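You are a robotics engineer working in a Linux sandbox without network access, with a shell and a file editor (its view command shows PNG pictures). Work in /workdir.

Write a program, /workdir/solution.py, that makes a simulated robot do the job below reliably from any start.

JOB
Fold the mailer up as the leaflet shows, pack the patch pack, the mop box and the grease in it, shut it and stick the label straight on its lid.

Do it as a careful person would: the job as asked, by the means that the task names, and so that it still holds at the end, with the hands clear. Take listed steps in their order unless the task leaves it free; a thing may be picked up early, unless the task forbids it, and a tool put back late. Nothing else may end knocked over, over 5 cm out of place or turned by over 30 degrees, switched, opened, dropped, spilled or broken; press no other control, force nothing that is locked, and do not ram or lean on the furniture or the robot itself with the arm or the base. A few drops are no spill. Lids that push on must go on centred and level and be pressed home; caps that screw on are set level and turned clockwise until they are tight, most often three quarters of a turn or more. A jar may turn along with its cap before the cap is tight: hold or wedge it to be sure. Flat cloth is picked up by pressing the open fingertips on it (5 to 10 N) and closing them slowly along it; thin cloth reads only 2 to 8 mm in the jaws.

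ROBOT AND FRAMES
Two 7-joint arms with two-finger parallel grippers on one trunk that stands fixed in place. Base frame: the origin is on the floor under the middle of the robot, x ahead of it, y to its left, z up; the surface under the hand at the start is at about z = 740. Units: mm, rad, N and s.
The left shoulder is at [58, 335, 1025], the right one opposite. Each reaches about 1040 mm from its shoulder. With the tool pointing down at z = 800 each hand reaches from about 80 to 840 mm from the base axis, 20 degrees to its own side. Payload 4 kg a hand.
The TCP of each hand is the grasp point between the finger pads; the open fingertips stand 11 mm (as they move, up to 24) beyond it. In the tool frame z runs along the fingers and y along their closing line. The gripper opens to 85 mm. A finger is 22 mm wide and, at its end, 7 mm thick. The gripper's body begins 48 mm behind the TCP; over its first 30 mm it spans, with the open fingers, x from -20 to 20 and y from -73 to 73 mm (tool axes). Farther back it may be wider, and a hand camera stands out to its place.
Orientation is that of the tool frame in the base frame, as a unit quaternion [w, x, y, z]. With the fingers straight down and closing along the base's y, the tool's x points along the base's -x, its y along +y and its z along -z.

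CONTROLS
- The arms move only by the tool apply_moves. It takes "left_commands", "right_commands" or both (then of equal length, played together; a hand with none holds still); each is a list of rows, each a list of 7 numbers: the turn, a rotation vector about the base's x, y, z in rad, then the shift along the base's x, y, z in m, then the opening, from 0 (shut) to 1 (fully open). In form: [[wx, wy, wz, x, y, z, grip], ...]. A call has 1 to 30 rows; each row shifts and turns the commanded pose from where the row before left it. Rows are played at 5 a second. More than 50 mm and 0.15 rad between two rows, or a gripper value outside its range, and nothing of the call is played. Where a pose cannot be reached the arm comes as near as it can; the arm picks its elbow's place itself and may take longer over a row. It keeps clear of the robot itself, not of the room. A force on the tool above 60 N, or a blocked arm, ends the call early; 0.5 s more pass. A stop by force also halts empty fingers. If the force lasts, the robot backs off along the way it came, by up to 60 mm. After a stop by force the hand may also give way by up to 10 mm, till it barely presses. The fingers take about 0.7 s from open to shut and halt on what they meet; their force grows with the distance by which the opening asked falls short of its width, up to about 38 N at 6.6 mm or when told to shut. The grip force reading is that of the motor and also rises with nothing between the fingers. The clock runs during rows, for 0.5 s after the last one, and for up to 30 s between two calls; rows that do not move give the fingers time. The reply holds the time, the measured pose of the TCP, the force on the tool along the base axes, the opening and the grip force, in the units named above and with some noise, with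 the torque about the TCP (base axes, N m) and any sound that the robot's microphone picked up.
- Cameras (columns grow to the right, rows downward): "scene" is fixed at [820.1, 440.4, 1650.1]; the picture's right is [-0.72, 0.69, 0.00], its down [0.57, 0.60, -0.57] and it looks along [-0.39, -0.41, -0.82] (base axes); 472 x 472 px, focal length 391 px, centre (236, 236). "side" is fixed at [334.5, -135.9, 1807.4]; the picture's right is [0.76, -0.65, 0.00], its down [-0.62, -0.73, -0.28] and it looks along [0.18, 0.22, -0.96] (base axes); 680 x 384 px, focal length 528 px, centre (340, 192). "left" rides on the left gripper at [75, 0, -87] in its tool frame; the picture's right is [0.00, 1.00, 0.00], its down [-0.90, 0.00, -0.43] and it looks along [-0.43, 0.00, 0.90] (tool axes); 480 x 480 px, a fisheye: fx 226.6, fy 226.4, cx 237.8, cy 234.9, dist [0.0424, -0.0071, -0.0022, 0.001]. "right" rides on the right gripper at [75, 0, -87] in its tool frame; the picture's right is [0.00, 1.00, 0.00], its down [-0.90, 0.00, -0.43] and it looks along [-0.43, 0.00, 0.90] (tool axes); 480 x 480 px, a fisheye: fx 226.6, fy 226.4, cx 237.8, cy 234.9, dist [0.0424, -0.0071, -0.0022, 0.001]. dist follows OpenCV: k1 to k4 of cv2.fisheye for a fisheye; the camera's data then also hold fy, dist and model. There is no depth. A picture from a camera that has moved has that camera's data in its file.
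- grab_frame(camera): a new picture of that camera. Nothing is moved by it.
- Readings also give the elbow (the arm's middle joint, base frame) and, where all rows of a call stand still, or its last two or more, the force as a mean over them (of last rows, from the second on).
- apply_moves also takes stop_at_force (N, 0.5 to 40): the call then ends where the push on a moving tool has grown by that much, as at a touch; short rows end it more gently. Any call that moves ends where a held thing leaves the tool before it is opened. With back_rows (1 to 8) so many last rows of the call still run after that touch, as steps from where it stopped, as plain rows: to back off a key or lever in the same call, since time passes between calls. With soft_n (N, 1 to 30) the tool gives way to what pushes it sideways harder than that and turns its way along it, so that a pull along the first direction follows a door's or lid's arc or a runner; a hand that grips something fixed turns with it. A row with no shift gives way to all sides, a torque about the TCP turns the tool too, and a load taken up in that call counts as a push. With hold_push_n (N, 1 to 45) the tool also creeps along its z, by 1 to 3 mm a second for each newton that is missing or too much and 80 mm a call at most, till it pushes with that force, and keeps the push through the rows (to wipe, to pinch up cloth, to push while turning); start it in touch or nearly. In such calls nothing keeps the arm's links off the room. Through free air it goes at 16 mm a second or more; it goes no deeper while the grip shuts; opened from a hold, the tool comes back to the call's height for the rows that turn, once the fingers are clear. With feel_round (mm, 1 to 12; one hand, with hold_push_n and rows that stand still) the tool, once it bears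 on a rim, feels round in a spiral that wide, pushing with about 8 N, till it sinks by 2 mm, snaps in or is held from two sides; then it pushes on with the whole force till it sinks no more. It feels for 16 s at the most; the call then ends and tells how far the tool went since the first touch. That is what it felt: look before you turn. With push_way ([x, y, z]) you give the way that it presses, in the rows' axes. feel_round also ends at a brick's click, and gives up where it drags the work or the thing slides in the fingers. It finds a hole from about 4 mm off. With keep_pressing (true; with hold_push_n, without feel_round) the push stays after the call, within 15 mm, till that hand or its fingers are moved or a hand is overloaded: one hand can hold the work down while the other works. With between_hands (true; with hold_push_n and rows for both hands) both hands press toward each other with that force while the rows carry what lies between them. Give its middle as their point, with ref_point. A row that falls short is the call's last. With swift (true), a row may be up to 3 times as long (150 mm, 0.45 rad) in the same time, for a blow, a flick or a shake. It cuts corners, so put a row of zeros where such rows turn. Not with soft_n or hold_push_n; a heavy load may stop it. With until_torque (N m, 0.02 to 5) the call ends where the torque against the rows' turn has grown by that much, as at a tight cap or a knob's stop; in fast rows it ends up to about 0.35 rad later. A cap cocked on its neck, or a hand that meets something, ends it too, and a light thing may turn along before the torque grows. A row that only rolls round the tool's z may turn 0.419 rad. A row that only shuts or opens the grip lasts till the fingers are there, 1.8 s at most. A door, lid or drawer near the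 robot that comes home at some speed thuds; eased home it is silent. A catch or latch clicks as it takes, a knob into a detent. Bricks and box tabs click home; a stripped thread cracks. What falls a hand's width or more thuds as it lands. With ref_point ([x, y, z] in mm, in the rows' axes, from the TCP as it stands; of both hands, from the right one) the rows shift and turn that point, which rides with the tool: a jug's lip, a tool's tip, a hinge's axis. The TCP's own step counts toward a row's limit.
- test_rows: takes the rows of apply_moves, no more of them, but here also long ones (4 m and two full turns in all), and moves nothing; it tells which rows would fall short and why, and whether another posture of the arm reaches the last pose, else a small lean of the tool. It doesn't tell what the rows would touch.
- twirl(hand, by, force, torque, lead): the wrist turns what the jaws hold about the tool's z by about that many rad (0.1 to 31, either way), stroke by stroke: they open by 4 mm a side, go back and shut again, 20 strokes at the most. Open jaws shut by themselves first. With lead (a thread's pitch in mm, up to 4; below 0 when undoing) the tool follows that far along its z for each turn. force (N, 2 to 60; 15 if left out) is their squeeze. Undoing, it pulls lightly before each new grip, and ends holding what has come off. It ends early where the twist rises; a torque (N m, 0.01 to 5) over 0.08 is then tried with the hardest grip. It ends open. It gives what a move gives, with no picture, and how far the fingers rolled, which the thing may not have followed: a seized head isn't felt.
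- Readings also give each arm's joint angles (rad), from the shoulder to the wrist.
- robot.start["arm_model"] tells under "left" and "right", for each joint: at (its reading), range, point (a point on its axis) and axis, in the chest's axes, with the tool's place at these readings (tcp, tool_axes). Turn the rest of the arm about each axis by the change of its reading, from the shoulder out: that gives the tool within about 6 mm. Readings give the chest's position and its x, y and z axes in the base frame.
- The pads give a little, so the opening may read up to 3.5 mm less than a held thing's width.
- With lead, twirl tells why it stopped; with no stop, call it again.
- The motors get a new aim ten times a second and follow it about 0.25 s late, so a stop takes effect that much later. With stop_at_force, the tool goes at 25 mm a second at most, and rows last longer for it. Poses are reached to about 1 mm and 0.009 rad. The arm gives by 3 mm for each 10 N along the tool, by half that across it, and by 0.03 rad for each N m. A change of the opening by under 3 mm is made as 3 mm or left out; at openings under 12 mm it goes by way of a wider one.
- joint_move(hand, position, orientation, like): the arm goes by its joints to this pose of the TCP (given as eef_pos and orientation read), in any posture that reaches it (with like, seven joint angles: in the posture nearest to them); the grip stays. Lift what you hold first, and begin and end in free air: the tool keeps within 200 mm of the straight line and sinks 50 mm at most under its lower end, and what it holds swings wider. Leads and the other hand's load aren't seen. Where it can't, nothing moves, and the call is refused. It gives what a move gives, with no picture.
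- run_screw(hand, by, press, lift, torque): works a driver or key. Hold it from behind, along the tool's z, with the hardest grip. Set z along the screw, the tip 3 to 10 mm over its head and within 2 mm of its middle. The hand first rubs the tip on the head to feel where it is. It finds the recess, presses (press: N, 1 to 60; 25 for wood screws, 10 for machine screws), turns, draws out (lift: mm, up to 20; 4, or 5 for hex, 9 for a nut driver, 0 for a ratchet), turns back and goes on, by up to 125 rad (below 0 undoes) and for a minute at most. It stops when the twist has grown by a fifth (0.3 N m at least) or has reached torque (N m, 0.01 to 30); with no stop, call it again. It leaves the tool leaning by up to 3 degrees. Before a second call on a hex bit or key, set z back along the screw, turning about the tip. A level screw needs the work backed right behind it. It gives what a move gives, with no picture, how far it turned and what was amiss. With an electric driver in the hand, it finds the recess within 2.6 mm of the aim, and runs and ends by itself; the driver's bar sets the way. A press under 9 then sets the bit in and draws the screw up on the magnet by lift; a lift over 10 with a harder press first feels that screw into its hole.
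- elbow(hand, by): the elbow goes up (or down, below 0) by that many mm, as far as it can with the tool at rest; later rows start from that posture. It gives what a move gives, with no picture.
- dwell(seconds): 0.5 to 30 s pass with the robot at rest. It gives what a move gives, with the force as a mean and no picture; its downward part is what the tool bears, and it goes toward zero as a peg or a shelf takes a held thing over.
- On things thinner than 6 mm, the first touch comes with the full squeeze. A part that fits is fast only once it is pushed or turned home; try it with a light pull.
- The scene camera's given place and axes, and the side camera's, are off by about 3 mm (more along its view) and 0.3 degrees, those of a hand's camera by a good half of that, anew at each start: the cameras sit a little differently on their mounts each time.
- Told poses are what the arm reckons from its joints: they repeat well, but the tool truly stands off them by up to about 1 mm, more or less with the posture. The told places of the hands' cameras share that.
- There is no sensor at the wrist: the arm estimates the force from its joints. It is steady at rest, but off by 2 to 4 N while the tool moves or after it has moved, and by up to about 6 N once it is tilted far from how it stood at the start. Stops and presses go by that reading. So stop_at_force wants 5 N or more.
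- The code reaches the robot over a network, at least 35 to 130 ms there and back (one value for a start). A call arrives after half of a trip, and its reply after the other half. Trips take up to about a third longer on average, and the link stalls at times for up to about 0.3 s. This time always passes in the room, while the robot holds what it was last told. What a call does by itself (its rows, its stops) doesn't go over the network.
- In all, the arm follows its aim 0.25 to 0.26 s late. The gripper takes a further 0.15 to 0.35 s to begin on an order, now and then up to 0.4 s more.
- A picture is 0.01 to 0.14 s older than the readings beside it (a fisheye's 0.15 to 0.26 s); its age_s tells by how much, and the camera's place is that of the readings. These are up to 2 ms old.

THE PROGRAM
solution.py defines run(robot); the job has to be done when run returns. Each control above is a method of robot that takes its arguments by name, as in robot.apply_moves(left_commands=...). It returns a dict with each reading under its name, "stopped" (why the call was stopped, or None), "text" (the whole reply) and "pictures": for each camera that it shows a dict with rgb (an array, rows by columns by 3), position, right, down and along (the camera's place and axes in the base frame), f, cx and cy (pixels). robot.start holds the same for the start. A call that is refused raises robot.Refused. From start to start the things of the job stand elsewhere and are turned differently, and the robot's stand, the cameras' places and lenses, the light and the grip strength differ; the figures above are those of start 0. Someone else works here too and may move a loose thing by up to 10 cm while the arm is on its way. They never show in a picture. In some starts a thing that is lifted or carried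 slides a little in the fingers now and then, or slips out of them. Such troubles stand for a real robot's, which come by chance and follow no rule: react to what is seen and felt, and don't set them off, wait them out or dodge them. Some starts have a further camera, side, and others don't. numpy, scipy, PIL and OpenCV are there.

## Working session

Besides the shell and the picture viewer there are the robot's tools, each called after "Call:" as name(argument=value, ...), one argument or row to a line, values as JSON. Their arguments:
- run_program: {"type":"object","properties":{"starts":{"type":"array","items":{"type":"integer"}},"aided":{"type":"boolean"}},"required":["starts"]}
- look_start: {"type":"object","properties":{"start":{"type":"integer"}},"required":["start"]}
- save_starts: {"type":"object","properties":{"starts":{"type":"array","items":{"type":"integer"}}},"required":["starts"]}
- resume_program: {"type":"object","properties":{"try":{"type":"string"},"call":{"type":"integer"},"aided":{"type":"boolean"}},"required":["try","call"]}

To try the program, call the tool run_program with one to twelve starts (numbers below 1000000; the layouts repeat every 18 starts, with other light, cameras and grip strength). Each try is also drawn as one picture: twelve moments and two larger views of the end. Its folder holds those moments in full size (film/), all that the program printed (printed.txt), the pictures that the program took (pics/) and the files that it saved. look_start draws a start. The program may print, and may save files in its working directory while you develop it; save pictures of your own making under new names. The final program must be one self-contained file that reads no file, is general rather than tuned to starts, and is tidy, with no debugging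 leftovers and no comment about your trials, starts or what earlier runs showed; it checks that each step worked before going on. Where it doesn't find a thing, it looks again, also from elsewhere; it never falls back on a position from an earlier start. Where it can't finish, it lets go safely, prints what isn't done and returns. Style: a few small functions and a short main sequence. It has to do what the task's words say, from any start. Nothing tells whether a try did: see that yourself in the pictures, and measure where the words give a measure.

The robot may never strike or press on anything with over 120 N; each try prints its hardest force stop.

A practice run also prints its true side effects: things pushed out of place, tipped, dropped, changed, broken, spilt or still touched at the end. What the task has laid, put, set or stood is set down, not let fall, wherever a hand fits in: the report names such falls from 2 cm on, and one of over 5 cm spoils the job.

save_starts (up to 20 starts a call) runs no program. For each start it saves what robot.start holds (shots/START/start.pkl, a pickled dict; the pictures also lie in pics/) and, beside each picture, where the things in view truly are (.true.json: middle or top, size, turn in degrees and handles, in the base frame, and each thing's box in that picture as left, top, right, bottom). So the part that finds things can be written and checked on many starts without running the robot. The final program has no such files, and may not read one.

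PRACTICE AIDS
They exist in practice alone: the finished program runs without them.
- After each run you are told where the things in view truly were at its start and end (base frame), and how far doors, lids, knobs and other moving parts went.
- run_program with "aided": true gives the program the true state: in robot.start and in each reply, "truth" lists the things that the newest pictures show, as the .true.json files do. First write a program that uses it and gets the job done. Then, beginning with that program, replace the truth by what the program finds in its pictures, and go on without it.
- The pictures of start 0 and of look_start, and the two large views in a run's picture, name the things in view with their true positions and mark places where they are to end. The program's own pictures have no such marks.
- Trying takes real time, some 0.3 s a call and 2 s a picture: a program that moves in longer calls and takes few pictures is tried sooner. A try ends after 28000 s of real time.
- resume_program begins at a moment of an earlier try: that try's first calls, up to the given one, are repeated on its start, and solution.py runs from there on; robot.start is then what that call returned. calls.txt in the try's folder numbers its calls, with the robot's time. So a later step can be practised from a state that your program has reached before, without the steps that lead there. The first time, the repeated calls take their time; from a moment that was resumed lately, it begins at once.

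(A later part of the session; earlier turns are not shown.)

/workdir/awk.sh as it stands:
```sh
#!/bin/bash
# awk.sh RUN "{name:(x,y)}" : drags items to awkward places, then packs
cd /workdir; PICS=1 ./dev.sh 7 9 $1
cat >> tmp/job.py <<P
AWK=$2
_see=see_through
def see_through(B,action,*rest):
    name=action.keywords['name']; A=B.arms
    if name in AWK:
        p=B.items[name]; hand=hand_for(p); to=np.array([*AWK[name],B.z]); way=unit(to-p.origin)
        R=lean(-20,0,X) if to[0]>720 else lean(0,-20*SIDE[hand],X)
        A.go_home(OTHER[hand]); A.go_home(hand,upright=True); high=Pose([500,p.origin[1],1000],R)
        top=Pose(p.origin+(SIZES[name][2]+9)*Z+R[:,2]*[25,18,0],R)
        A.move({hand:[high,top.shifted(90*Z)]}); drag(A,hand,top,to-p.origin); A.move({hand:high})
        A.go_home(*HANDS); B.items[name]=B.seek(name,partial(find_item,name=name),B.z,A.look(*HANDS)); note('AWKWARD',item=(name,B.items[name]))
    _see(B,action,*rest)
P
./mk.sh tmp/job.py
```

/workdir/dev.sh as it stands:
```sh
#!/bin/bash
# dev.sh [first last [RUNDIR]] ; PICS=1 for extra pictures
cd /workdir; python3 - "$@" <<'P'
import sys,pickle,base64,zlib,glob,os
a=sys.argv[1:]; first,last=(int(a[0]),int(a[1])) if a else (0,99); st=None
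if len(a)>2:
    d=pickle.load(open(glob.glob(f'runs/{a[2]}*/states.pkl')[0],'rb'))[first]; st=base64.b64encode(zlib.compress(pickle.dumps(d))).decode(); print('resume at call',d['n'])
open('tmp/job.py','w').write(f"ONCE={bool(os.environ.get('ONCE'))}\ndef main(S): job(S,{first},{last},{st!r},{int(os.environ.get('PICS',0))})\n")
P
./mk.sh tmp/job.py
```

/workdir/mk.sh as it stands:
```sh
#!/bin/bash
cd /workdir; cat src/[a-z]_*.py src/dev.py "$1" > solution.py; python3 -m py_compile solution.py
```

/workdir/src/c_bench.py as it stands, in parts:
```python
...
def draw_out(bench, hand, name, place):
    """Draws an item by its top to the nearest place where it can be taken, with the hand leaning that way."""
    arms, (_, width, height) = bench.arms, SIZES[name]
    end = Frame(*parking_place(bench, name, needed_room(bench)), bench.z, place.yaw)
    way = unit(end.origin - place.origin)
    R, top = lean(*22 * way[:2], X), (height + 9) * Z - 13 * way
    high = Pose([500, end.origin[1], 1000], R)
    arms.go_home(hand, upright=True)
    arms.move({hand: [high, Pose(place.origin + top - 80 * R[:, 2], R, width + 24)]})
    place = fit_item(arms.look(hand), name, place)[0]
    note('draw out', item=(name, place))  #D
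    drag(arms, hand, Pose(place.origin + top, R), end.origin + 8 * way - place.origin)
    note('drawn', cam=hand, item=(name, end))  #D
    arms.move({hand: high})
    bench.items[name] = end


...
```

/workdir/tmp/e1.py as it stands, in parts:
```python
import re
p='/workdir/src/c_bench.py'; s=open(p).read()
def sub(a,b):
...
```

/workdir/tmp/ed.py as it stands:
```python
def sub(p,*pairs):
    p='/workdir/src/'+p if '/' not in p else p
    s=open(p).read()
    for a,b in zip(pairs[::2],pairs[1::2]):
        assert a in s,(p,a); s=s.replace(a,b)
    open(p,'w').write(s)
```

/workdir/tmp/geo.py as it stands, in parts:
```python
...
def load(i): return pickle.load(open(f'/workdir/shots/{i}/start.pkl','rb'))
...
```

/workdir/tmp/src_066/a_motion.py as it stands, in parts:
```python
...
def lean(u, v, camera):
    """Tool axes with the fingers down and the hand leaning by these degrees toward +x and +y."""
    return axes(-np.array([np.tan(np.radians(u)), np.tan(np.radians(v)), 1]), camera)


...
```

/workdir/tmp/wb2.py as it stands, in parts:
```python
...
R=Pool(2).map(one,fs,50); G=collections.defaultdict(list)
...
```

```bash
cd /workdir && python3 - <<'E'
import sys; sys.path.insert(0,'tmp')
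from ed import sub
sub('c_bench.py',"R, top = lean(*22 * way[:2], X), (height + 9) * Z - 13 * way","R, top = lean(22 * min(0, way[0]), 22 * way[1], X), (height + 9) * Z - 13 * way")
E
cat src/g_label.py src/f_shut.py
```

```text
# ---------------------------------------------------------------- the label

LABEL = rectangle(-45, 45, -30, 30)
LABEL_SPOT = np.array([21, 0, 58.6])


def planned_pinch(place):
    """Where on a label the fingertips go, how far the hand is turned on it and how far the label will sag."""
    return dict(u=-24, v=-21, turn=np.clip(-65 - place.yaw, 0, 15), sag=5)


def label_grip(place, pinch, pitch, by=(0, 0, 0), gap=0.0):
    """The pose of the left hand at a corner of a label that lies in this frame."""
    return place.pose(np.add([pinch["u"], pinch["v"], 0], by), turn(Y, pitch) @ turn(Z, pinch["turn"]) @ axes(X, Y), gap)


def held_label(pose, pinch):
    """The outline of the label in a hand at this pose."""
    R = pose.R @ (turn(Z, pinch["turn"]) @ axes(X, Y)).T @ turn(Y, pinch["sag"])
    return [pose.tip + (LABEL - [pinch["u"], pinch["v"], 0]) @ R.T]


def off_label(place, gap):
    """The left hand's pose on its way to and from the feeder."""
    return label_grip(Frame(*place.point([-110, -60, 70]), -90), planned_pinch(place), 20, gap=gap)


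def turn_wrist(arms, over):
    """Turns the left wrist over for the work with the label, or back from there."""
    staging = off_label(Frame(540, -120, 900, -90), 24)
    if over:
        arms.swing("left", staging, like=[0.0, 0.8, 0.0, 1.7, 1.8, -1.3, -2.4])
    else:
        arms.move({"left": staging})
        arms.go_home("right", upright=True)
        with suppress(Trouble):
            arms.go_home("left", upright=True)
        arms.go_home("left")


def reach_label(bench):
    """Brings the open left hand beside the label while the right hand watches it from above."""
    arms = bench.arms
    for _ in range(4):
        arms.go_home(*HANDS, upright=True)
        place = bench.label = bench.seek("label", find_label, bench.z, arms.look(*HANDS))
        arms.move({"right": Pose(place.point([10, 35, 110]), DOWN, 85)})
        turn_wrist(arms, True)
        arms.move({"left": [off_label(place, 24), label_grip(place, planned_pinch(place), 20, (-50, -10, 15), 24)]})
        bench.label, share = fit_label(arms.look("right"), place)
        note('beside label', item=('label', bench.label), share=share)  #D
        if share > 0.6 and np.linalg.norm(bench.label.origin - place.origin) < 10:
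            return
        arms.move({"left": off_label(place, 24)})
        turn_wrist(arms, False)
    raise Trouble("the label does not stay where it is")


def peel_label(bench):
    """Pinches the label's free edge and draws it off the feeder."""
    reach_label(bench)
    arms, place, pinch = bench.arms, bench.label, planned_pinch(bench.label)
    way = turn(Z, pinch["turn"]) @ X
    arms.move({"left": [label_grip(place, pinch, 20, 2 * Z - back * way, 24) for back in (38, 0)]}, speed=50)
    arms.grip("left", 0)
    note('pinched', 'right', item=('label', place))  #D
    arc = (0, -3, 8), (0, -8, 18), (0, -18, 28), (0, -34, 34)
    arms.move({"left": [label_grip(place, pinch, 20, by) for by in arc]}, speed=25)
    note('peeled', 'right', item=('label', place))  #D
    arms.move({"left": off_label(place, 0)}, speed=80)


def peeled(bench):
    """Whether the feeder is seen to be empty."""
    view, = bench.arms.look("right")
    if view.sample(view.tint("white"), bench.label.point(rectangle(-35, 35, 10, 24))[None]).mean() < -0.5:
        return True
    turn_wrist(bench.arms, False)
    return False


def watch_lid(arms, place):
    """The right camera's view of the place on the lid."""
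    arms.move({"right": place.pose([110, 0, 70], lean(12, 0, -X), 36)})
    return arms.look("right")


def dab(arms, place, u, gap):
    """Presses the label onto the lid with the tips of the right hand."""
    arms.move({"right": [against(place, [u, 0, height], Z, lean(12, 0, -X), gap) for height in (14, 4)]}, speed=100)
    arms.press("right", 10)


def lay_label(bench):
    """Sets the label's free end on the lid, lowers the rest after it and holds it there while the left hand slips out."""
    arms, place = bench.arms, Frame(*bench.box.point(LABEL_SPOT), bench.box.yaw)

    def lower(pinch, slope, height=0):
        cos, sin = polar(slope)
        return label_grip(place, pinch, 36, (45 - pinch["u"]) * np.array([1 - cos, 0, sin]) + height * Z)

    pinch = planned_pinch(bench.label)
    arms.move({"left": [lower(pinch, 42, 50), lower(pinch, 42, 18)]}, speed=120)
    arms.move({"right": place.pose([200, 0, 130], lean(12, 0, Y), 36)})
    match = Match(watch_lid(arms, place), "paper", partial(held_label, arms.measured("left")))
    pinch, share = match.fit(pinch, dict(u=4, v=4, turn=6, sag=4))
    note(f'in hand {pinch}', item=('label', place), share=share)  #D
    if share < 0.8:
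        raise Trouble("the label is not in the hand")
    arms.move({"left": lower(pinch, 42, 18)}, speed=40)
    arms.move({"left": [lower(pinch, slope) for slope in sweep(42, 11)]}, speed=25)
    note('lowered', 'right', item=('label', place))  #D
    arms.move({"right": place.pose([50, 0, 25], lean(12, 0, -X), 30)})
    dab(arms, place, 30, 30)
    arms.grip("left", 8)
    arms.move({"left": arms.aim["left"].shifted(place.R @ [-36, 0, 6])}, speed=25)
    arms.move({"left": [arms.aim["left"].shifted(place.R @ by) for by in ([-60, 0, 20], [-100, 0, 130])]})
    arms.release("right", 14)
    note('free', 'right', item=('label', place))  #D
    for u, gap in [(u, 0) for u in (11, -11, -32)] + [(u, 38) for u in (-32, -11, 11, 32)] + [(32, 0)]:
        dab(arms, place, u, gap)
        arms.release("right", 14)
    arms.move({"right": place.pose([200, 0, 130], lean(12, 0, Y))})
    turn_wrist(arms, False)


def labelled(bench):
    """Whether the label is seen to lie straight on the shut lid."""
    bench.locate()
    place = Frame(*bench.box.point(LABEL_SPOT), bench.box.yaw)
    bench.arms.move({"right": place.pose([200, 0, 130], lean(12, 0, Y), 36)})
    match = Match(watch_lid(bench.arms, place), "paper", lambda figures: [frame_of(figures).point(LABEL)])
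    figures, share = match.fit(figures_of(place), dict(x=4, y=4, yaw=4))
    note('labelled', item=('label', frame_of(figures)), share=share)  #D
    bench.arms.go_home("right")
    return share > 0.8 and abs(figures["yaw"] - place.yaw) < 5 and abs(bench.mailer["lid"] - 90) < 8


# ---------------------------------------------------------------- shutting

def lid_frame(box, degrees):
    """A frame on the lid's hinge: w runs up the lid and v out of its back; 90 degrees is shut."""
    frame = Frame(*box.point([0, 57, 59.5]), box.yaw)
    frame.R = box.R @ turn(X, degrees)
    return frame


def fold_tuck(arms, box):
    """Takes the tuck flap by its left end and turns it down."""
    way = unit([-1, 0, 0.1])

    def grip(angle, gap, out=0):
        frame = lid_frame(box, -3 - angle / 13)
        frame.origin, frame.R = frame.point([0, 0, 109.7]), frame.R @ turn(X, angle)
        return frame.pose([-56, 0, 34] + out * way, axes(-way, -Z), gap)

    beside = box.pose([-170, 50, 225], axes(-way, Y), 56)
    arms.move({"left": [beside, grip(0, 56, 80), grip(0, 56)]})
    arms.move({"left": [grip(0, 0)] * 3}, speed=100)
    note('tuck gripped', 'right')  #D
    arms.move({"left": [grip(angle, 0) for angle in sweep(0, 126)]})
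    arms.wait(3)
    note('tuck over', 'right')  #D
    arms.move({"left": [grip(angle, 0) for angle in sweep(126, 70)] + [grip(70, 30)] * 3 + [grip(70, 30, 80)]})
    note('tuck rest', 'right')  #D
    arms.move({"left": aside(box, "left")})


def turn_tuck(bench):
    with holding(bench, "right", 545, bench.middle - 65):
        fold_tuck(bench.arms, bench.box)


def fold_wing(bench, hand):
    with holding(bench, OTHER[hand], 545, bench.middle - 65 * (hand == "left")):
        arms, box, s = bench.arms, bench.box, SIDE[hand]
        arms.move({OTHER[hand]: wall_grip(box, OTHER[hand], 0, 20), hand: box.pose([s * 215, 50, 180], inward(hand, 45))})
        fold_flap(arms, box, hand, np.array([s * 87, 61, 111]), 1, 38, 168)
        arms.move({hand: aside(box, hand)})


def hold_side(arms, box, hand):
    """Holds the tray down by the top of a side wall, clear of the lid's way."""
    s = SIDE[hand]
    spots = [box.pose([s * u, 0, height], lean(s * 24, 0, s * X), 45) for u, height in ((170, 130), (112, 85), (103.5, 65))]
    arms.move({hand: [box.pose([s * 200, -30, 170], lean(s * 14, 0, Y), 45)] + spots})
    arms.press(hand, 30)


def shut_lid(arms, box, hand):
    """Brings the lid down with one finger while the other guides the tuck flap in behind the front wall."""
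    s = SIDE[hand]

    def over(angle, gap=85, tilt=12, tuck=None, out=0):
        lid = lid_frame(Frame(0, 0, 0, 0), angle)
        rear = lid.point([s * 50, 1.4 + out, 67])
        if tuck:
            span = lid.point([s * 50, 0, 109.7] + turn(X, tuck) @ [0, 1.4, 36]) - rear
            gap, tilt = np.linalg.norm(span), np.degrees(np.arctan2(span[2], -span[1]))
        R = turn(X, -tilt) @ lean(s * 22, 0, s * X)
        return box.pose(rear + turn(X, -tilt) @ [0, -gap / 2, 2], R, gap)

    start = over(-6, out=10)
    arms.move({hand: [box.pose([s * 130, 0, 240], lean(s * 20, 0, Y), 85), start.shifted(90 * Z), start]})
    arms.move({hand: [over(angle) for angle in sweep(-6, 52)] + [over(52, tilt=20)]}, speed=120)
    note('lid 52', hand)  #D
    arms.move({hand: [over(52, tuck=angle) for angle in sweep(50, 120)]}, speed=60)
    note('narrowed', hand)  #D
    arms.move({hand: [over(angle, tuck=120) for angle in sweep(52, 70, 4)]}, speed=50)
    note('lid 72', hand)  #D
    arms.move({hand: [over(73, 60, -12), over(74, 85, 0)]}, speed=60)
    note('opened', hand)  #D
    arms.move({hand: [over(angle, tilt=5) for angle in sweep(76, 88, 4)]}, speed=50)
    note('lid 88', hand)  #D
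    arms.press(hand, 20)
    note('lid pressed', hand)  #D
    arms.release(hand, 60)
    note('lid free', hand)  #D


def shut(bench):
    hold_side(bench.arms, bench.box, "left")
    shut_lid(bench.arms, bench.box, "right")
    bench.arms.release("left", 60)


def is_shut(bench):
    """Whether the lid is seen to be down and felt to be level with the walls."""
    if not bench.locate({"lid": 90, "tuck": 90}):
        return False
    above, near, under = (bench.box.pose([40, -38, height], inward("right", 12)) for height in (170, 95, 50))
    bench.arms.move({"right": [above, near]})
    proud = bench.arms.touch("right", under)
    note(f'lid felt {proud:.1f}')  #D
    bench.arms.move({"right": above})
    return proud < 16
```

```bash
cd /workdir && cat src/header.txt src/d_fold.py
```

```text
"""Folds a roll-end mailer, packs three items in it, shuts it and sticks a label on its lid.

Things are found by matching their shapes to the pictures of the hands' cameras. Lengths are in mm and
angles in degrees. The mailer is folded with its front wall toward the robot; one hand holds it while the
other folds. Every step is checked, and tried again where it has not worked.
"""


# ---------------------------------------------------------------- folding the tray

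def against(box, point, normal, R, gap=0.0):
    """The pose in which the fingertips just touch a plane at this point of the mailer's frame."""
    n = unit(normal)
    return box.pose(np.asarray(point) + n * (11 * abs(R[:, 0] @ n) + (gap / 2 + 7.3) * abs(R[:, 1] @ n)), R, gap)


def inward(hand, by=25):
    """Tool axes for a hand that leans to its own side with its camera toward the middle."""
    return lean(SIDE[hand] * by, 0, -SIDE[hand] * X)


def aside(box, hand, gap=0.0):
    """A waiting place above the hand's own side of the mailer."""
    return box.pose([SIDE[hand] * 230, -30, 170], inward(hand, 20), gap)


def hold_down(arms, box, hand, u, v, R, gap, force=28):
    """Presses the blank onto the table with two fingertips."""
    spot = [against(box, [u, v, height], Z, R, gap) for height in (110, 30, 6)]
    arms.move({hand: spot[:2]})
    arms.move({hand: spot[2]}, speed=60)
    arms.press(hand, force)


def rock_blank(arms, box):
    """Creases the blank behind its floor, so that both ends can stand off the table."""
    R = axes(-Z, Y)

    def edge(angle, radius):
        cos, sin = polar(angle)
        return box.pose([50, 45.5 - radius * cos, radius * sin - 1], R, 20)

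    arms.move({"right": [box.pose([50, -135, height], R, 20) for height in (120, 10)]})
    hold_down(arms, box, "left", 10, 108, inward("left", 35), 70, 20)
    arms.move({"right": [edge(0, 178), edge(0, 160)]}, speed=40)
    arms.move({"right": [edge(angle, 160) for angle in sweep(5, 60, 5)]}, speed=100)
    note('rocked')  #D
    arms.move({"right": [edge(angle, 160) for angle in (50, 40, 30)] + [edge(25, 205)]}, speed=150)
    note('let go')  #D
    R = lean(0, -38, -X)
    arms.move({"right": [box.pose([45, -160, 60], axes(-Z, -X)), box.pose([45, -150, 20], R), box.pose([45, -98, 7], R)]})
    arms.release("left", 60)
    spot = [against(box, [0, 44, height], Z, inward("left", 35), 14) for height in (65, 45, 6)]
    arms.move({"left": spot[:2]})
    arms.move({"left": spot[2]}, speed=50)
    arms.press("left", 28)
    note('propped', 'right')  #D


def fold_front(arms, box):
    """Folds the front wall well past upright, from where it springs back to nearly upright."""
    def push(angle):
        cos, sin = polar(angle)
        R = lean(0, np.interp(angle, [60, 150], [-38, -20]), -X)
        n = np.array([0, -sin, -cos])
        return against(box, np.array([45, -56.5 - 45 * cos, 1.4 + 45 * sin]) + 1.4 * n, n, R)

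    arms.move({"right": [push(angle) for angle in sweep(25, 144)]}, speed=120)
    arms.wait(8)
    note('front over', 'left')  #D
    arms.move({"right": [push(angle) for angle in sweep(144, 60)] + [push(60).shifted(130 * Z)]})
    arms.release("left", 100)
    note('front done', 'left')  #D


def behind_lid(box, angle, out=0):
    """The pose of a left finger behind the lid; once that lies forward, on the back wall itself."""
    cos, sin = polar(angle)
    n = np.array([0, sin, -cos])
    u = np.interp(angle, [100, 125], [-116, -40]) - out
    radius = np.interp(angle, [118, 136], [120, 50])
    R = lean(np.interp(angle, [70, 105], [-45, -35]), np.interp(angle, [30, 90, 115, 140], [0, 30, 30, 10]), X)
    return against(box, np.array([u, 56.5 + radius * cos, 1.4 + radius * sin]) + 1.4 * n, n, R)


def swing_lid(arms, box, first, last, seconds):
    """Swings the back wall and lid forward, holds them there and lets them spring back."""
    start = behind_lid(box, first, 55)
    arms.move({"left": [start.shifted(100 * Z), start, behind_lid(box, first)]})
    arms.move({"left": [behind_lid(box, angle) for angle in sweep(first, last, 6)]}, speed=160)
    arms.wait(seconds)
    note(f'back at {last}', 'left scene')  #D
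    rest = 0.6 * last - 14
    arms.move({"left": [behind_lid(box, angle) for angle in sweep(last, rest, 6)] + [behind_lid(box, rest, 60)]})
    note('back let go', 'left')  #D


def raise_front(bench):
    bench.arms.go_home("left")
    bench.arms.go_home("right", upright=True)
    rock_blank(bench.arms, bench.box)
    fold_front(bench.arms, Frame(*bench.box.point([0, 6, 0]), bench.box.yaw))


def raise_back(bench):
    arms, box = bench.arms, bench.box
    arms.go_home("right", upright=True)
    hold_down(arms, box, "right", -30, -4, lean(30, 0, X), 30)
    swing_lid(arms, box, 9, 84, 2)
    arms.release("right", 100)
    hold_down(arms, box, "right", 195, 0, lean(8, 0, X), 75, 30)
    swing_lid(arms, box, 22, 156, 8)
    arms.release("right", 100)
    arms.move({"left": aside(box, "left")})


def nudge_back(arms, box):
    """Sets the back wall upright once more, so that its ears lie low."""
    start = behind_lid(box, 62, 55)
    arms.move({"left": [aside(box, "left"), start] + [behind_lid(box, angle) for angle in sweep(62, 98)]})
    note('nudged', 'left')  #D
    arms.move({"left": [behind_lid(box, 70), behind_lid(box, 70, 55), aside(box, "left")]})
    note('nudge done', 'left')  #D


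def wall_grip(box, hand, gap, height=25):
    """The pose of a hand round the front wall, on its own side of the middle."""
    tilt = turn(X, 3)
    return box.pose([0, -56.5, 0] + tilt @ [SIDE[hand] * 18, 0, height], tilt @ inward(hand, 40), gap)


def slide_tray(bench, hand, x, y):
    """Slides the tray, which this hand holds by its front wall, to a place and squares it up."""
    bench.mailer.update(x=x, y=y, yaw=-90)
    bench.arms.move({hand: wall_grip(bench.box, hand, 0, 26)}, speed=80)


@contextmanager
def holding(bench, hand, x, y):
    """Holds the tray by its front wall at this place while the other hand works on it."""
    arms = bench.arms
    arms.go_home(*HANDS)
    arms.move({hand: [wall_grip(bench.box, hand, 44, 120), wall_grip(bench.box, hand, 44)]})
    if not 1.2 < arms.grip(hand, 0) < 7:
        raise Trouble("the front wall is not between the fingers")
    note('wall gripped')  #D
    slide_tray(bench, hand, x, y)
    note('carried', OTHER[hand])  #D
    yield
    arms.move({hand: wall_grip(bench.box, hand, 0)})
    arms.grip(hand, 30)
    arms.move({hand: [wall_grip(bench.box, hand, 30, 120), aside(bench.box, hand)]})


def fold_flap(arms, box, hand, hinge, end, radius, last):
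    """Turns an ear or wing in about its upright hinge; end is -1 at the front, 1 at the back."""
    s = SIDE[hand]

    def push(angle, off=0.0):
        cos, sin = polar(angle)
        swing = turn(Z, -s * end * np.interp(angle, [30, 150], [0, 35]) * (end > 0))
        n = np.array([s * sin, end * cos, 0])
        on_flap = hinge + radius * np.array([s * cos, -end * sin, 0])
        return against(box, on_flap + (1.4 + off) * n, n, swing @ inward(hand, 45))

    start = push(0, 20)
    approach = [start.shifted(box.R @ [s * 45, 0, 45]), start]
    arms.move({hand: approach + [push(angle) for angle in sweep(0, last, 12)]}, speed=150)
    arms.wait(3)
    note(f'flap {hand} {end} over', hand)  #D
    arms.move({hand: [push(angle) for angle in sweep(last, 80, 15)] + [push(80).shifted(box.R @ [s * 70, 0, 20])]})
    note(f'flap {hand} {end} rest', hand)  #D


def fold_ears(bench, hand):
    with holding(bench, OTHER[hand], 545, bench.middle):
        arms, box, s = bench.arms, bench.box, SIDE[hand]
        arms.move({OTHER[hand]: wall_grip(box, OTHER[hand], 0, 20), hand: box.pose([s * 200, 40, 110], inward(hand, 45))})
        fold_flap(arms, box, hand, np.array([s * 95, 61.5, 30]), 1, 38, 158)
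        fold_flap(arms, box, hand, np.array([s * 95, -58.3, 36]), -1, 38, 152)
        arms.move({hand: aside(box, hand)})
        if hand == "left":
            nudge_back(arms, box)


def hinged(box, u, degrees):
    """The mailer's frame turned about the edge of its floor at this u, with the opposite side going up."""
    frame = Frame(*box.origin, box.yaw)
    frame.R = box.R @ turn(Y, np.sign(u) * degrees)
    frame.origin = box.point(u * X) - frame.R @ (u * X)
    return frame


def straddle(box, hand, u, v, w, out=35, forward=22):
    """The pose with one fingertip at this place and the other against the outside of the upright side wall."""
    s, (cos, sin) = SIDE[hand], polar(out)
    gap = max(0.0, (101 - u) / cos)
    return box.pose([s * (u + gap / 2 * cos), v, w - gap / 2 * sin], lean(s * out, -forward, Y), gap)


def rolling(box, hand, angle):
    """The pose in which the inner wall is turned by this angle over the outer one."""
    cos, sin = polar(angle)
    radius = np.interp(angle, [110, 145, 160, 180], [38, 50, 44, 39])
    u = np.interp(angle, [60, 120], [98.3, 91.5]) - radius * sin + np.interp(angle, [0, 90, 180], [12, 6, 1.4]) * cos
    w = 59.5 + radius * cos + np.interp(angle, [0, 90, 180], [0, 4, 0])
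    return straddle(box, hand, u, np.interp(angle, [0, 45, 150], [-48, -30, -10]), w,
                    np.interp(angle, [0, 45, 105, 172], [30, 35, 35, 0]), np.interp(angle, [0, 60], [35, 22]))


def raise_side(arms, box, hand):
    """Tips the tray to get a finger under a flat side flap, and raises the flap."""
    s, holder = SIDE[hand], OTHER[hand]

    def lift(angle, v=-48):
        cos, sin = polar(angle)
        below = np.interp(angle, [32, 60, 90], [26, 19, 5])
        return box.pose([s * (109 + 70 * cos), v, 1.4 + 70 * sin - below], lean(s * 30, -35, Y))

    under = lift(32, -85)
    arms.move({holder: wall_grip(hinged(box, -s * 98.3, 10), holder, 0, 23), hand: [under.shifted(90 * Z), under]})
    arms.move({hand: lift(32)}, speed=80)
    arms.move({holder: wall_grip(box, holder, 0, 19)}, speed=40)
    raising = [lift(angle) for angle in sweep(32, 90)]
    arms.move({hand: raising + [rolling(box, hand, angle) for angle in sweep(0, 70)]}, speed=110)


def catch_side(arms, box, hand, angle):
    """Takes a side wall that has sprung back to this angle and sets it upright again."""
    def round_wall(fallen, lift=0):
        return straddle(hinged(box, SIDE[hand] * 98.3, fallen), hand, 54, -20, 57 + lift, 35 - fallen / 2)

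    start = round_wall(90 - angle, 30)
    approach = [start.shifted(80 * Z), start.shifted(0, start.gap + 16)]
    arms.move({OTHER[hand]: wall_grip(box, OTHER[hand], 0, 19), hand: approach})
    arms.move({hand: [round_wall(fallen) for fallen in sweep(90 - angle, 0)] + [rolling(box, hand, 80)]}, speed=60)


def roll_inner(arms, box, hand):
    """Creases the narrow top of an upright side wall and rolls the inner wall over the ears."""
    arms.move({hand: [straddle(box, hand, 88, -20, w) for w in (72, 51)]}, speed=60)
    arms.wait(2)
    note('creased', hand)  #D
    arms.move({hand: [straddle(box, hand, 88, -20, 68)] + [rolling(box, hand, angle) for angle in sweep(85, 172)]}, speed=90)
    note('rolled', hand)  #D


def press_tabs(arms, box, hand):
    """Squeezes a rolled wall flat, holds it lightly and presses its top down with the palm until its tabs click."""
    def astride(height, gap):
        return box.pose([SIDE[hand] * 95, 18, height], lean(0, -44, Y), gap)

    arms.move({hand: [rolling(box, hand, 180).shifted(0, gap=15), astride(23, 15)]}, speed=60)
    for preload in (18, 8, 26, 8):
        arms.grip(hand, 0)
        note('x1', hand)  #D
        arms.grip(hand, 8)
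        note('closed', hand)  #D
        arms.press(hand, 32)
        note('pressed', hand)  #D
        if arms.clicks > 1:
            break
        arms.press(hand, preload)
    arms.grip(hand, 24)
    arms.press(hand, 25)
    arms.release(hand, 95)
    note('x9', hand)  #D


def fold_side(bench, hand):
    with holding(bench, OTHER[hand], 580, bench.middle + (-15 if hand == "left" else 50)):
        arms, box, angle = bench.arms, bench.box, bench.mailer.get(f"{hand} outer", 0)
        if angle < 20:
            raise_side(arms, box, hand)
        else:
            catch_side(arms, box, hand, angle)
        note('raised', hand)  #D
        arms.clicks = 0
        roll_inner(arms, box, hand)
        press_tabs(arms, box, hand)
        if arms.clicks:
            bench.locked.add(hand)
        arms.move({hand: aside(box, hand)})
        slide_tray(bench, OTHER[hand], 555, bench.middle)
```

```bash
cd /workdir && ./awk.sh 067 "{'patch pack':(550,140),'mop box':(520,160),'grease':(570,-135)}"
```

```text
resume at call 252
```

Call:
resume_program(
  try="067_start73",
  call=252,
  aided=true,
)

```text
start 73: the program ran to its end; ended at 872 s after 183 calls; force stops 0; side effects: none; picture: runs/070_start73/film.png
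truly, at the start (base frame, mm): mailer middle [436.0, -46.0, 741.0], turned -106.0 degrees; patch pack middle [397.0, 239.0, 749.0], turned -6.0 degrees; mailer inside top [440.0, -47.0, 743.0], turned -106.0 degrees; mop box middle [505.0, 311.0, 748.0], turned -136.0 degrees; grease middle [664.0, -246.0, 750.0], turned -162.0 degrees; label middle [569.0, -370.0, 816.0], turned -105.0 degrees; mailer right outer wall middle [402.0, -168.0, 741.0], turned to -0.0 degrees (shut 90.0, open 0.0); mailer right wall top middle [393.0, -200.0, 741.0], turned to 0.0 degrees (shut 90.0, open 0.0); mailer left inner wall middle [489.0, 139.0, 741.0], turned to 0.0 degrees (shut 90.0, open 0.0); mailer right inner wall middle [384.0, -230.0, 741.0], turned to 0.0 degrees (shut 90.0, open 0.0); mailer left wall top middle [480.0, 108.0, 741.0], turned to 0.0 degrees (shut 90.0, open 0.0); mailer right back ear middle [485.0, -184.0, 741.0], turned to 0.0 degrees (shut 90.0, open 0.0); mailer left front ear middle [388.0, 92.0, 741.0], turned to -0.0 degrees (shut 90.0, open 0.0); mailer left outer wall middle [471.0, 77.0, 741.0], turned to -0.0 degrees (shut 90.0, open 0.0); mailer right front ear middle [323.0, -138.0, 741.0], turned to -0.0 degrees (shut 90.0, open 0.0); mailer right lid wing middle [571.0, -196.0, 741.0], turned to 0.0 degrees (shut 90.0, open 0.0)
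truly, at the end (base frame, mm): mailer middle [534.0, 125.0, 741.0], turned -83.0 degrees; patch pack middle [529.0, 178.0, 752.0], turned -172.0 degrees; mailer inside top [538.0, 125.0, 743.0], turned -83.0 degrees; mop box middle [548.0, 70.0, 751.0], turned -170.0 degrees; grease middle [538.0, 121.0, 753.0], turned -172.0 degrees; label middle [569.0, -370.0, 816.0], turned -105.0 degrees; mailer tuck flap middle [590.0, 132.0, 935.0], turned to 0.1 degrees (shut 90.0, open 0.0); mailer left lid wing middle [573.0, 239.0, 855.0], turned to 9.7 degrees (shut 90.0, open 0.0); mailer lid middle [590.0, 132.0, 854.0], turned to 0.4 degrees (shut 90.0, open 0.0); mailer left wall top middle [522.0, 219.0, 799.0], turned to 90.5 degrees (shut 90.0, open 0.0); mailer left outer wall middle [522.0, 223.0, 771.0], turned to 89.5 degrees (shut 90.0, open 0.0); mailer left inner wall middle [523.0, 215.0, 771.0], turned to 88.8 degrees (shut 90.0, open 0.0); mailer left front ear middle [491.0, 215.0, 769.0], turned to 89.5 degrees (shut 90.0, open 0.0); mailer left back ear middle [554.0, 223.0, 769.0], turned to 89.5 degrees (shut 90.0, open 0.0); mailer front wall middle [478.0, 118.0, 770.0], turned to 89.4 degrees (shut 90.0, open 0.0); mailer back wall middle [591.0, 132.0, 771.0], turned to 89.8 degrees (shut 90.0, open 0.0)
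truly, parts that move: mailer right outer wall turns from 90 (shut) to 0 (open) degrees: -0 at the start, -0 to 90.4 on the way, 89.5 at the end; mailer right wall top turns from 90 (shut) to 0 (open) degrees: 0 at the start, 0 to 93.2 on the way, 92.5 at the end; mailer left inner wall turns from 90 (shut) to 0 (open) degrees: 0 at the start, 0 to 88.8 on the way, 88.8 at the end; mailer right inner wall turns from 90 (shut) to 0 (open) degrees: 0 at the start, 0 to 86.8 on the way, 86.8 at the end; mailer left wall top turns from 90 (shut) to 0 (open) degrees: 0 at the start, 0 to 90.5 on the way, 90.5 at the end; mailer right back ear turns from 90 (shut) to 0 (open) degrees: 0 at the start, 0 to 0 on the way, 0 at the end; mailer left front ear turns from 90 (shut) to 0 (open) degrees: -0 at the start, -0 to 89.5 on the way, 89.5 at the end; mailer left outer wall turns from 90 (shut) to 0 (open) degrees: -0 at the start, -0 to 89.5 on the way, 89.5 at the end
Interrupted: something is in the way of the held thing
ALL DONE
```

```bash
cd /workdir && cut -c1-170 runs/070_start73/notes.txt
```

```text
=== 7 pack the patch pack from call 252 t=526
[263] AWKWARD: patch pack (552,139) -1 true(1.0,-0.2,8.5) 0 t0
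[267] draw out: patch pack (550,139) -1 true(2.5,-0.2,8.5) -0 t0 |l (-154,-8,103) d(-1,0,1) f(-2,-2,-1) g74.8
[272] drawn: patch pack (616,272) -1 true(4.9,4.1,8.5) -1 t0 |l (-267,58,123) d(0,0,0) f(-1,-1,-0) g0.0
[278] over 110: q0.99 patch pack (618,276) -2 true(2.6,-0.4,8.5) 0 t0 |l (-270,71,115) d(0,0,1) f(1,-2,1) g74.0
[281] over 26: q0.99 patch pack (617,277) -1 true(3.7,-0.5,8.5) -1 t0 |l (-275,74,31) d(0,0,1) f(-2,-1,2) g74.0
[292] set down: patch pack (558,26) -180 true(4.0,0.5,8.7) 0 t0 |l (-24,-7,6) d(0,0,0) f(-1,-2,2) g56.0
[302] locate: q0.98 (554,1) -89.8 F=88 B=90 lFE=90 lBE=90 lO=90 lT=93 lI=86 lW=10 rFE=90 rBE=90 rO=90 rT=93 rI=86 || M(-0.6,-0.5,0.5) -0 t0 | lFE=90 lO=90 lT=90 lI=89 lW=
[305] packed: patch pack (557,52) 1 true(-0.5,0.1,11.5) -1 t0
=== 8 pack the mop box from call 305 t=631
[316] AWKWARD: mop box (521,164) 41 true(0.4,-1.1,7.5) 1 t0
[321] over 110: q0.96 mop box (521,164) -138 true(-0.4,1.1,7.5) 0 t0 |l (-155,-42,114) d(1,-0,0) f(-0,-0,1) g64.0
[324] over 26: q0.98 mop box (522,164) -138 true(0.9,0.9,7.5) 0 t0 |l (-155,-41,30) d(0,0,-0) f(1,-2,-0) g64.0
[334] set down: mop box (558,-27) -180 true(0.0,0.4,7.7) 0 t0 |l (28,-7,5) d(-0,0,-1) f(-0,-1,0) g46.4
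[344] locate: q0.97 (554,-1) -90.4 F=88 B=90 lFE=90 lBE=90 lO=90 lT=93 lI=86 lW=10 rFE=90 rBE=90 rO=90 rT=93 rI=86 || M(0.4,-0.5,0.5) -1 t0 | lFE=90 lO=90 lT=90 lI=89 lW=
[347] packed: mop box (560,-54) 2 true(-0.9,0.1,10.5) 0 t0
=== 9 pack the grease from call 347 t=705
[358] AWKWARD: grease (569,-137) 0 true(0.3,-0.2,9.5) -0 t0
[362] draw out: grease (571,-136) -1 true(-1.5,-0.6,9.5) 1 t0 |r (151,7,103) d(0,-0,-0) f(1,1,0) g52.0
[367] drawn: grease (504,-276) 0 true(-6.1,-8.0,9.5) -0 t0 |r (271,-48,127) d(0,0,0) f(2,1,0) g0.0
[373] over 110: q0.97 grease (499,-284) -0 true(-0.7,-0.1,9.5) 0 t0 |r (276,-41,114) d(0,-0,-0) f(-1,1,0) g52.0
[376] over 26: q0.97 grease (499,-284) -1 true(-0.8,-0.1,9.5) 1 t0 |r (283,-46,30) d(0,-0,-0) f(0,1,0) g52.0
   [385] stopped in row 2 (right hand): touch
Interrupted: something is in the way of the held thing
   [386] stopped in row 2 (right hand): touch
[393] locate: q0.98 (535,126) -82.6 F=88 B=90 lFE=90 lBE=90 lO=90 lT=93 lI=86 lW=10 rFE=90 rBE=90 rO=90 rT=93 rI=86 || M(0.4,-1.5,0.5) -0 t0 | F=89 B=90 lFE=90 lBE=90 lO=
[396] packed: grease (561,-1) 0 true(-0.4,-1.2,9.5) 0 t0
[400] draw out: grease (562,-1) 0 true(-0.7,-1.3,9.5) 0 t0 |r (145,5,104) d(0,1,0) f(1,-0,-1) g51.6
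[406] drawn: grease (504,-276) 0 true(-1.0,-9.0,9.5) 1 t0 |r (391,-82,126) d(0,0,0) f(3,0,0) g0.0
[412] over 110: q0.96 grease (504,-285) 1 true(-1.0,0.0,9.5) 0 t0 |r (395,-73,115) d(-0,-0,1) f(-1,-0,-0) g52.4
[415] over 26: q0.98 grease (504,-285) 1 true(-0.6,0.1,9.5) 0 t0 |r (404,-74,30) d(-0,0,0) f(0,-0,2) g52.0
   [424] stopped in row 6 (right hand): touch
[426] set down: grease (539,121) 187 true(1.1,-0.1,9.7) 1 t0 |r (4,-7,8) d(-1,0,0) f(-1,1,1) g34.8
[432] locate: q0.98 (535,126) -82.6 F=88 B=90 lFE=90 lBE=90 lO=90 lT=93 lI=86 lW=10 rFE=90 rBE=90 rO=90 rT=93 rI=86 || M(1.1,-1.5,0.5) -0 t0 | F=89 B=90 lFE=90 lBE=90 lO=
[435] packed: grease (539,122) 8 true(-0.7,-0.6,12.5) -0 t0
```

```bash
cd /workdir && ls runs/070_start73 runs/070_start73/film; python3 - <<'E'
import pickle,numpy as np
from scipy.spatial.transform import Rotation as R
L=pickle.load(open('/workdir/runs/070_start73/log.pkl','rb'))
for n,name,r in L:
    if 374<=n<=390 or 416<=n<=426:
        if 'right_eef_pos' in r:
            w,x,y,z=r['right_orientation']; M=R.from_quat([x,y,z,w]).as_matrix()
            print(n,name,round(r['time'],1),r['right_eef_pos'],np.round(M[:,0],2),np.round(M[:,2],2),r['right_force'],r['right_opening'],r['right_grasp_force'],r.get('heard'),np.round(r['right_joint angles'],2) if 'right_joint angles' in r else '', r['right_elbow'])
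E
```

```text
runs/070_start73:
calls.txt
film
film.png
locs.pkl
log.pkl
notes.txt
pics
printed.txt
solution.py
states.pkl

runs/070_start73/film:
00_526s.png
01_555s.png
02_586s.png
03_617s.png
04_651s.png
05_685s.png
06_685s.png
07_726s.png
08_765s.png
09_808s.png
10_853s.png
11_872s.png
374 apply_moves 767.7 [509.5, -283.9, 789.8] [ 1. -0. -0.] [-0.  0. -1.] [0.3, 0.0, 0.4] 52.0 0.1 None [-0.03  0.7  -0.19  1.81  0.2   0.65 -0.28] [328.1, -342.9, 1349.1]
375 dwell 768.8 [508.6, -283.9, 790.9] [ 1. -0. -0.] [-0.  0. -1.] [1.0, 0.0, 0.0] 52.0 0.1 None [-0.03  0.69 -0.19  1.82  0.2   0.65 -0.28] [327.1, -343.1, 1350.0]
377 apply_moves 769.8 [508.8, -283.9, 785.0] [ 1.   -0.01 -0.  ] [-0.  0. -1.] [-0.1, 0.7, 0.1] 52.0 0.0 None [-0.02  0.7  -0.18  1.82  0.2   0.64 -0.29] [331.0, -342.0, 1346.1]
378 apply_moves 771.1 [509.0, -284.5, 764.7] [ 1.   -0.01 -0.  ] [-0.  0. -1.] [-0.2, 1.2, 0.4] 52.0 0.2 None [-0.02  0.74 -0.17  1.83  0.21  0.59 -0.3 ] [344.0, -340.0, 1334.9]
379 apply_moves 772.5 [509.3, -284.3, 767.4] [ 1.   -0.01 -0.  ] [-0.  0. -1.] [0.0, 0.4, 0.2] 30.8 0.0 None [-0.02  0.74 -0.17  1.83  0.21  0.6  -0.29] [342.0, -341.0, 1337.0]
380 dwell 773.6 [509.2, -284.3, 767.3] [ 1.   -0.01 -0.  ] [-0.  0. -1.] [-0.1, 0.4, -0.3] 30.8 0.1 None [-0.02  0.74 -0.17  1.83  0.21  0.6  -0.29] [342.0, -341.0, 1337.0]
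381 apply_moves 775.6 [509.3, -284.4, 768.6] [ 1.   -0.01 -0.  ] [-0.  0. -1.] [-0.8, 0.3, -0.3] 27.9 30.8 None [-0.02  0.74 -0.17  1.83  0.21  0.6  -0.29] [341.1, -341.0, 1336.9]
382 dwell 776.7 [509.3, -284.4, 768.6] [ 1.   -0.01 -0.  ] [-0.  0. -1.] [-0.4, 0.4, -0.2] 27.9 30.3 None [-0.02  0.74 -0.17  1.83  0.21  0.6  -0.29] [341.1, -341.0, 1336.9]
383 apply_moves 783.3 [548.9, -78.0, 838.8] [-1.  0. -0.] [ 0.  0. -1.] [0.5, -0.8, -1.0] 27.9 29.8 None [ 0.    0.99 -0.96  1.39  0.83  1.19  2.08] [408.9, -336.0, 1260.0]
384 apply_moves 784.5 [550.7, -2.4, 818.5] [-1.   -0.   -0.01] [ 0.01  0.03 -1.  ] [-4.7, -3.5, 28.5] 27.9 31.0 None [ 0.16  1.07 -0.94  1.26  0.86  1.19  2.02] [423.1, -281.0, 1231.0]
385 apply_moves 785.5 [550.1, -1.6, 818.6] [-1.   -0.01 -0.01] [ 0.01  0.04 -1.  ] [0.1, 0.4, 0.5] 27.9 30.0 None [ 0.16  1.07 -0.94  1.27  0.85  1.18  2.03] [422.9, -280.8, 1231.8]
386 apply_moves 786.6 [550.9, -1.4, 818.7] [-1.   -0.   -0.01] [ 0.01  0.04 -1.  ] [1.5, -0.8, 1.7] 27.9 31.1 None [ 0.16  1.07 -0.94  1.26  0.85  1.18  2.03] [422.9, -280.8, 1231.8]
387 apply_moves 788.3 [551.4, -2.2, 817.3] [-1.   -0.   -0.01] [ 0.01  0.04 -1.  ] [1.7, -0.7, 1.1] 37.6 0.2 None [ 0.16  1.07 -0.94  1.27  0.85  1.18  2.03] [423.0, -282.0, 1231.9]
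388 dwell 789.4 [551.4, -2.2, 817.3] [-1.   -0.   -0.01] [ 0.01  0.04 -1.  ] [1.4, -0.5, 1.1] 37.6 0.0 None [ 0.16  1.07 -0.94  1.27  0.85  1.18  2.03] [423.0, -282.0, 1231.9]
389 apply_moves 791.5 [550.6, -4.4, 922.3] [-1.   -0.01 -0.01] [ 0.01  0.04 -1.  ] [-0.1, -1.3, -2.1] 38.0 0.0 None [ 0.16  0.94 -1.    1.15  0.75  1.38  2.11] [393.9, -286.0, 1277.1]
390 joint_move 796.4 [500.2, -239.6, 1000.0] [-0.01  0.91  0.42] [-0.    0.42 -0.91] [0.9, -2.7, 0.5] 38.0 0.0 None [ 0.28  0.41  0.54  1.64 -0.66  1.32  2.03] [225.9, -288.1, 1408.8]
416 apply_moves 839.5 [513.4, -284.8, 785.1] [ 1.    0.02 -0.  ] [-0.  0. -1.] [0.4, -0.3, 0.3] 52.0 0.0 None [-0.04  0.71 -0.2   1.8   0.21  0.65 -0.27] [333.1, -345.0, 1345.0]
417 apply_moves 840.8 [513.6, -284.4, 765.0] [ 1.    0.02 -0.  ] [-0.  0. -1.] [-0.4, -0.5, -0.1] 52.4 0.1 None [-0.03  0.75 -0.18  1.82  0.22  0.6  -0.28] [346.1, -343.1, 1334.1]
418 apply_moves 842.2 [514.2, -284.9, 768.0] [ 1.    0.01 -0.  ] [-0.  0. -1.] [-0.7, 0.0, -1.1] 31.2 0.0 None [-0.03  0.74 -0.18  1.81  0.22  0.61 -0.28] [343.8, -343.0, 1334.9]
419 dwell 843.3 [514.1, -284.9, 768.0] [ 1.    0.01 -0.  ] [-0.  0. -1.] [-0.8, 0.0, -0.7] 31.2 0.1 None [-0.03  0.74 -0.18  1.81  0.22  0.61 -0.28] [343.8, -343.0, 1334.9]
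420 apply_moves 845.3 [514.0, -285.0, 769.1] [ 1.    0.01 -0.  ] [-0.  0. -1.] [-0.2, -0.4, -0.5] 27.9 30.9 None [-0.03  0.74 -0.18  1.81  0.22  0.61 -0.28] [343.0, -342.9, 1335.8]
421 dwell 846.4 [514.0, -285.0, 769.1] [ 1.    0.01 -0.  ] [-0.  0. -1.] [0.0, -0.4, -0.8] 27.9 30.2 None [-0.03  0.74 -0.18  1.81  0.22  0.61 -0.28] [343.0, -342.9, 1335.8]
422 apply_moves 853.1 [529.0, -149.7, 839.8] [-0.99 -0.12 -0.  ] [-0.  0. -1.] [0.3, 0.2, -1.8] 27.9 30.9 None [-0.19  0.94 -1.03  1.58  0.87  1.13  2.22] [389.0, -401.1, 1277.0]
423 apply_moves 855.5 [529.3, 120.0, 799.6] [-0.99 -0.13 -0.  ] [-0.  0. -1.] [1.2, 0.1, -0.7] 27.9 30.3 None [ 0.46  1.2  -0.91  0.93  0.86  1.32  2.1 ] [414.0, -164.0, 1181.1]
424 apply_moves 857.6 [530.0, 120.4, 772.5] [-0.99 -0.13 -0.  ] [ 0.  0. -1.] [0.5, -0.5, 0.3] 27.9 30.9 None [ 0.45  1.24 -0.92  0.94  0.9   1.28  2.08] [420.0, -163.0, 1165.0]
425 apply_moves 859.2 [529.4, 120.4, 771.5] [-0.99 -0.13 -0.  ] [ 0.  0. -1.] [0.7, 1.0, 0.8] 34.8 0.2 None [ 0.45  1.24 -0.92  0.95  0.9   1.28  2.08] [420.0, -163.0, 1165.0]
426 dwell 860.3 [529.4, 120.4, 771.6] [-0.99 -0.13 -0.  ] [ 0.  0. -1.] [0.6, 1.1, 0.7] 34.8 0.0 None [ 0.45  1.24 -0.92  0.95  0.9   1.28  2.08] [420.0, -163.0, 1165.0]
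```

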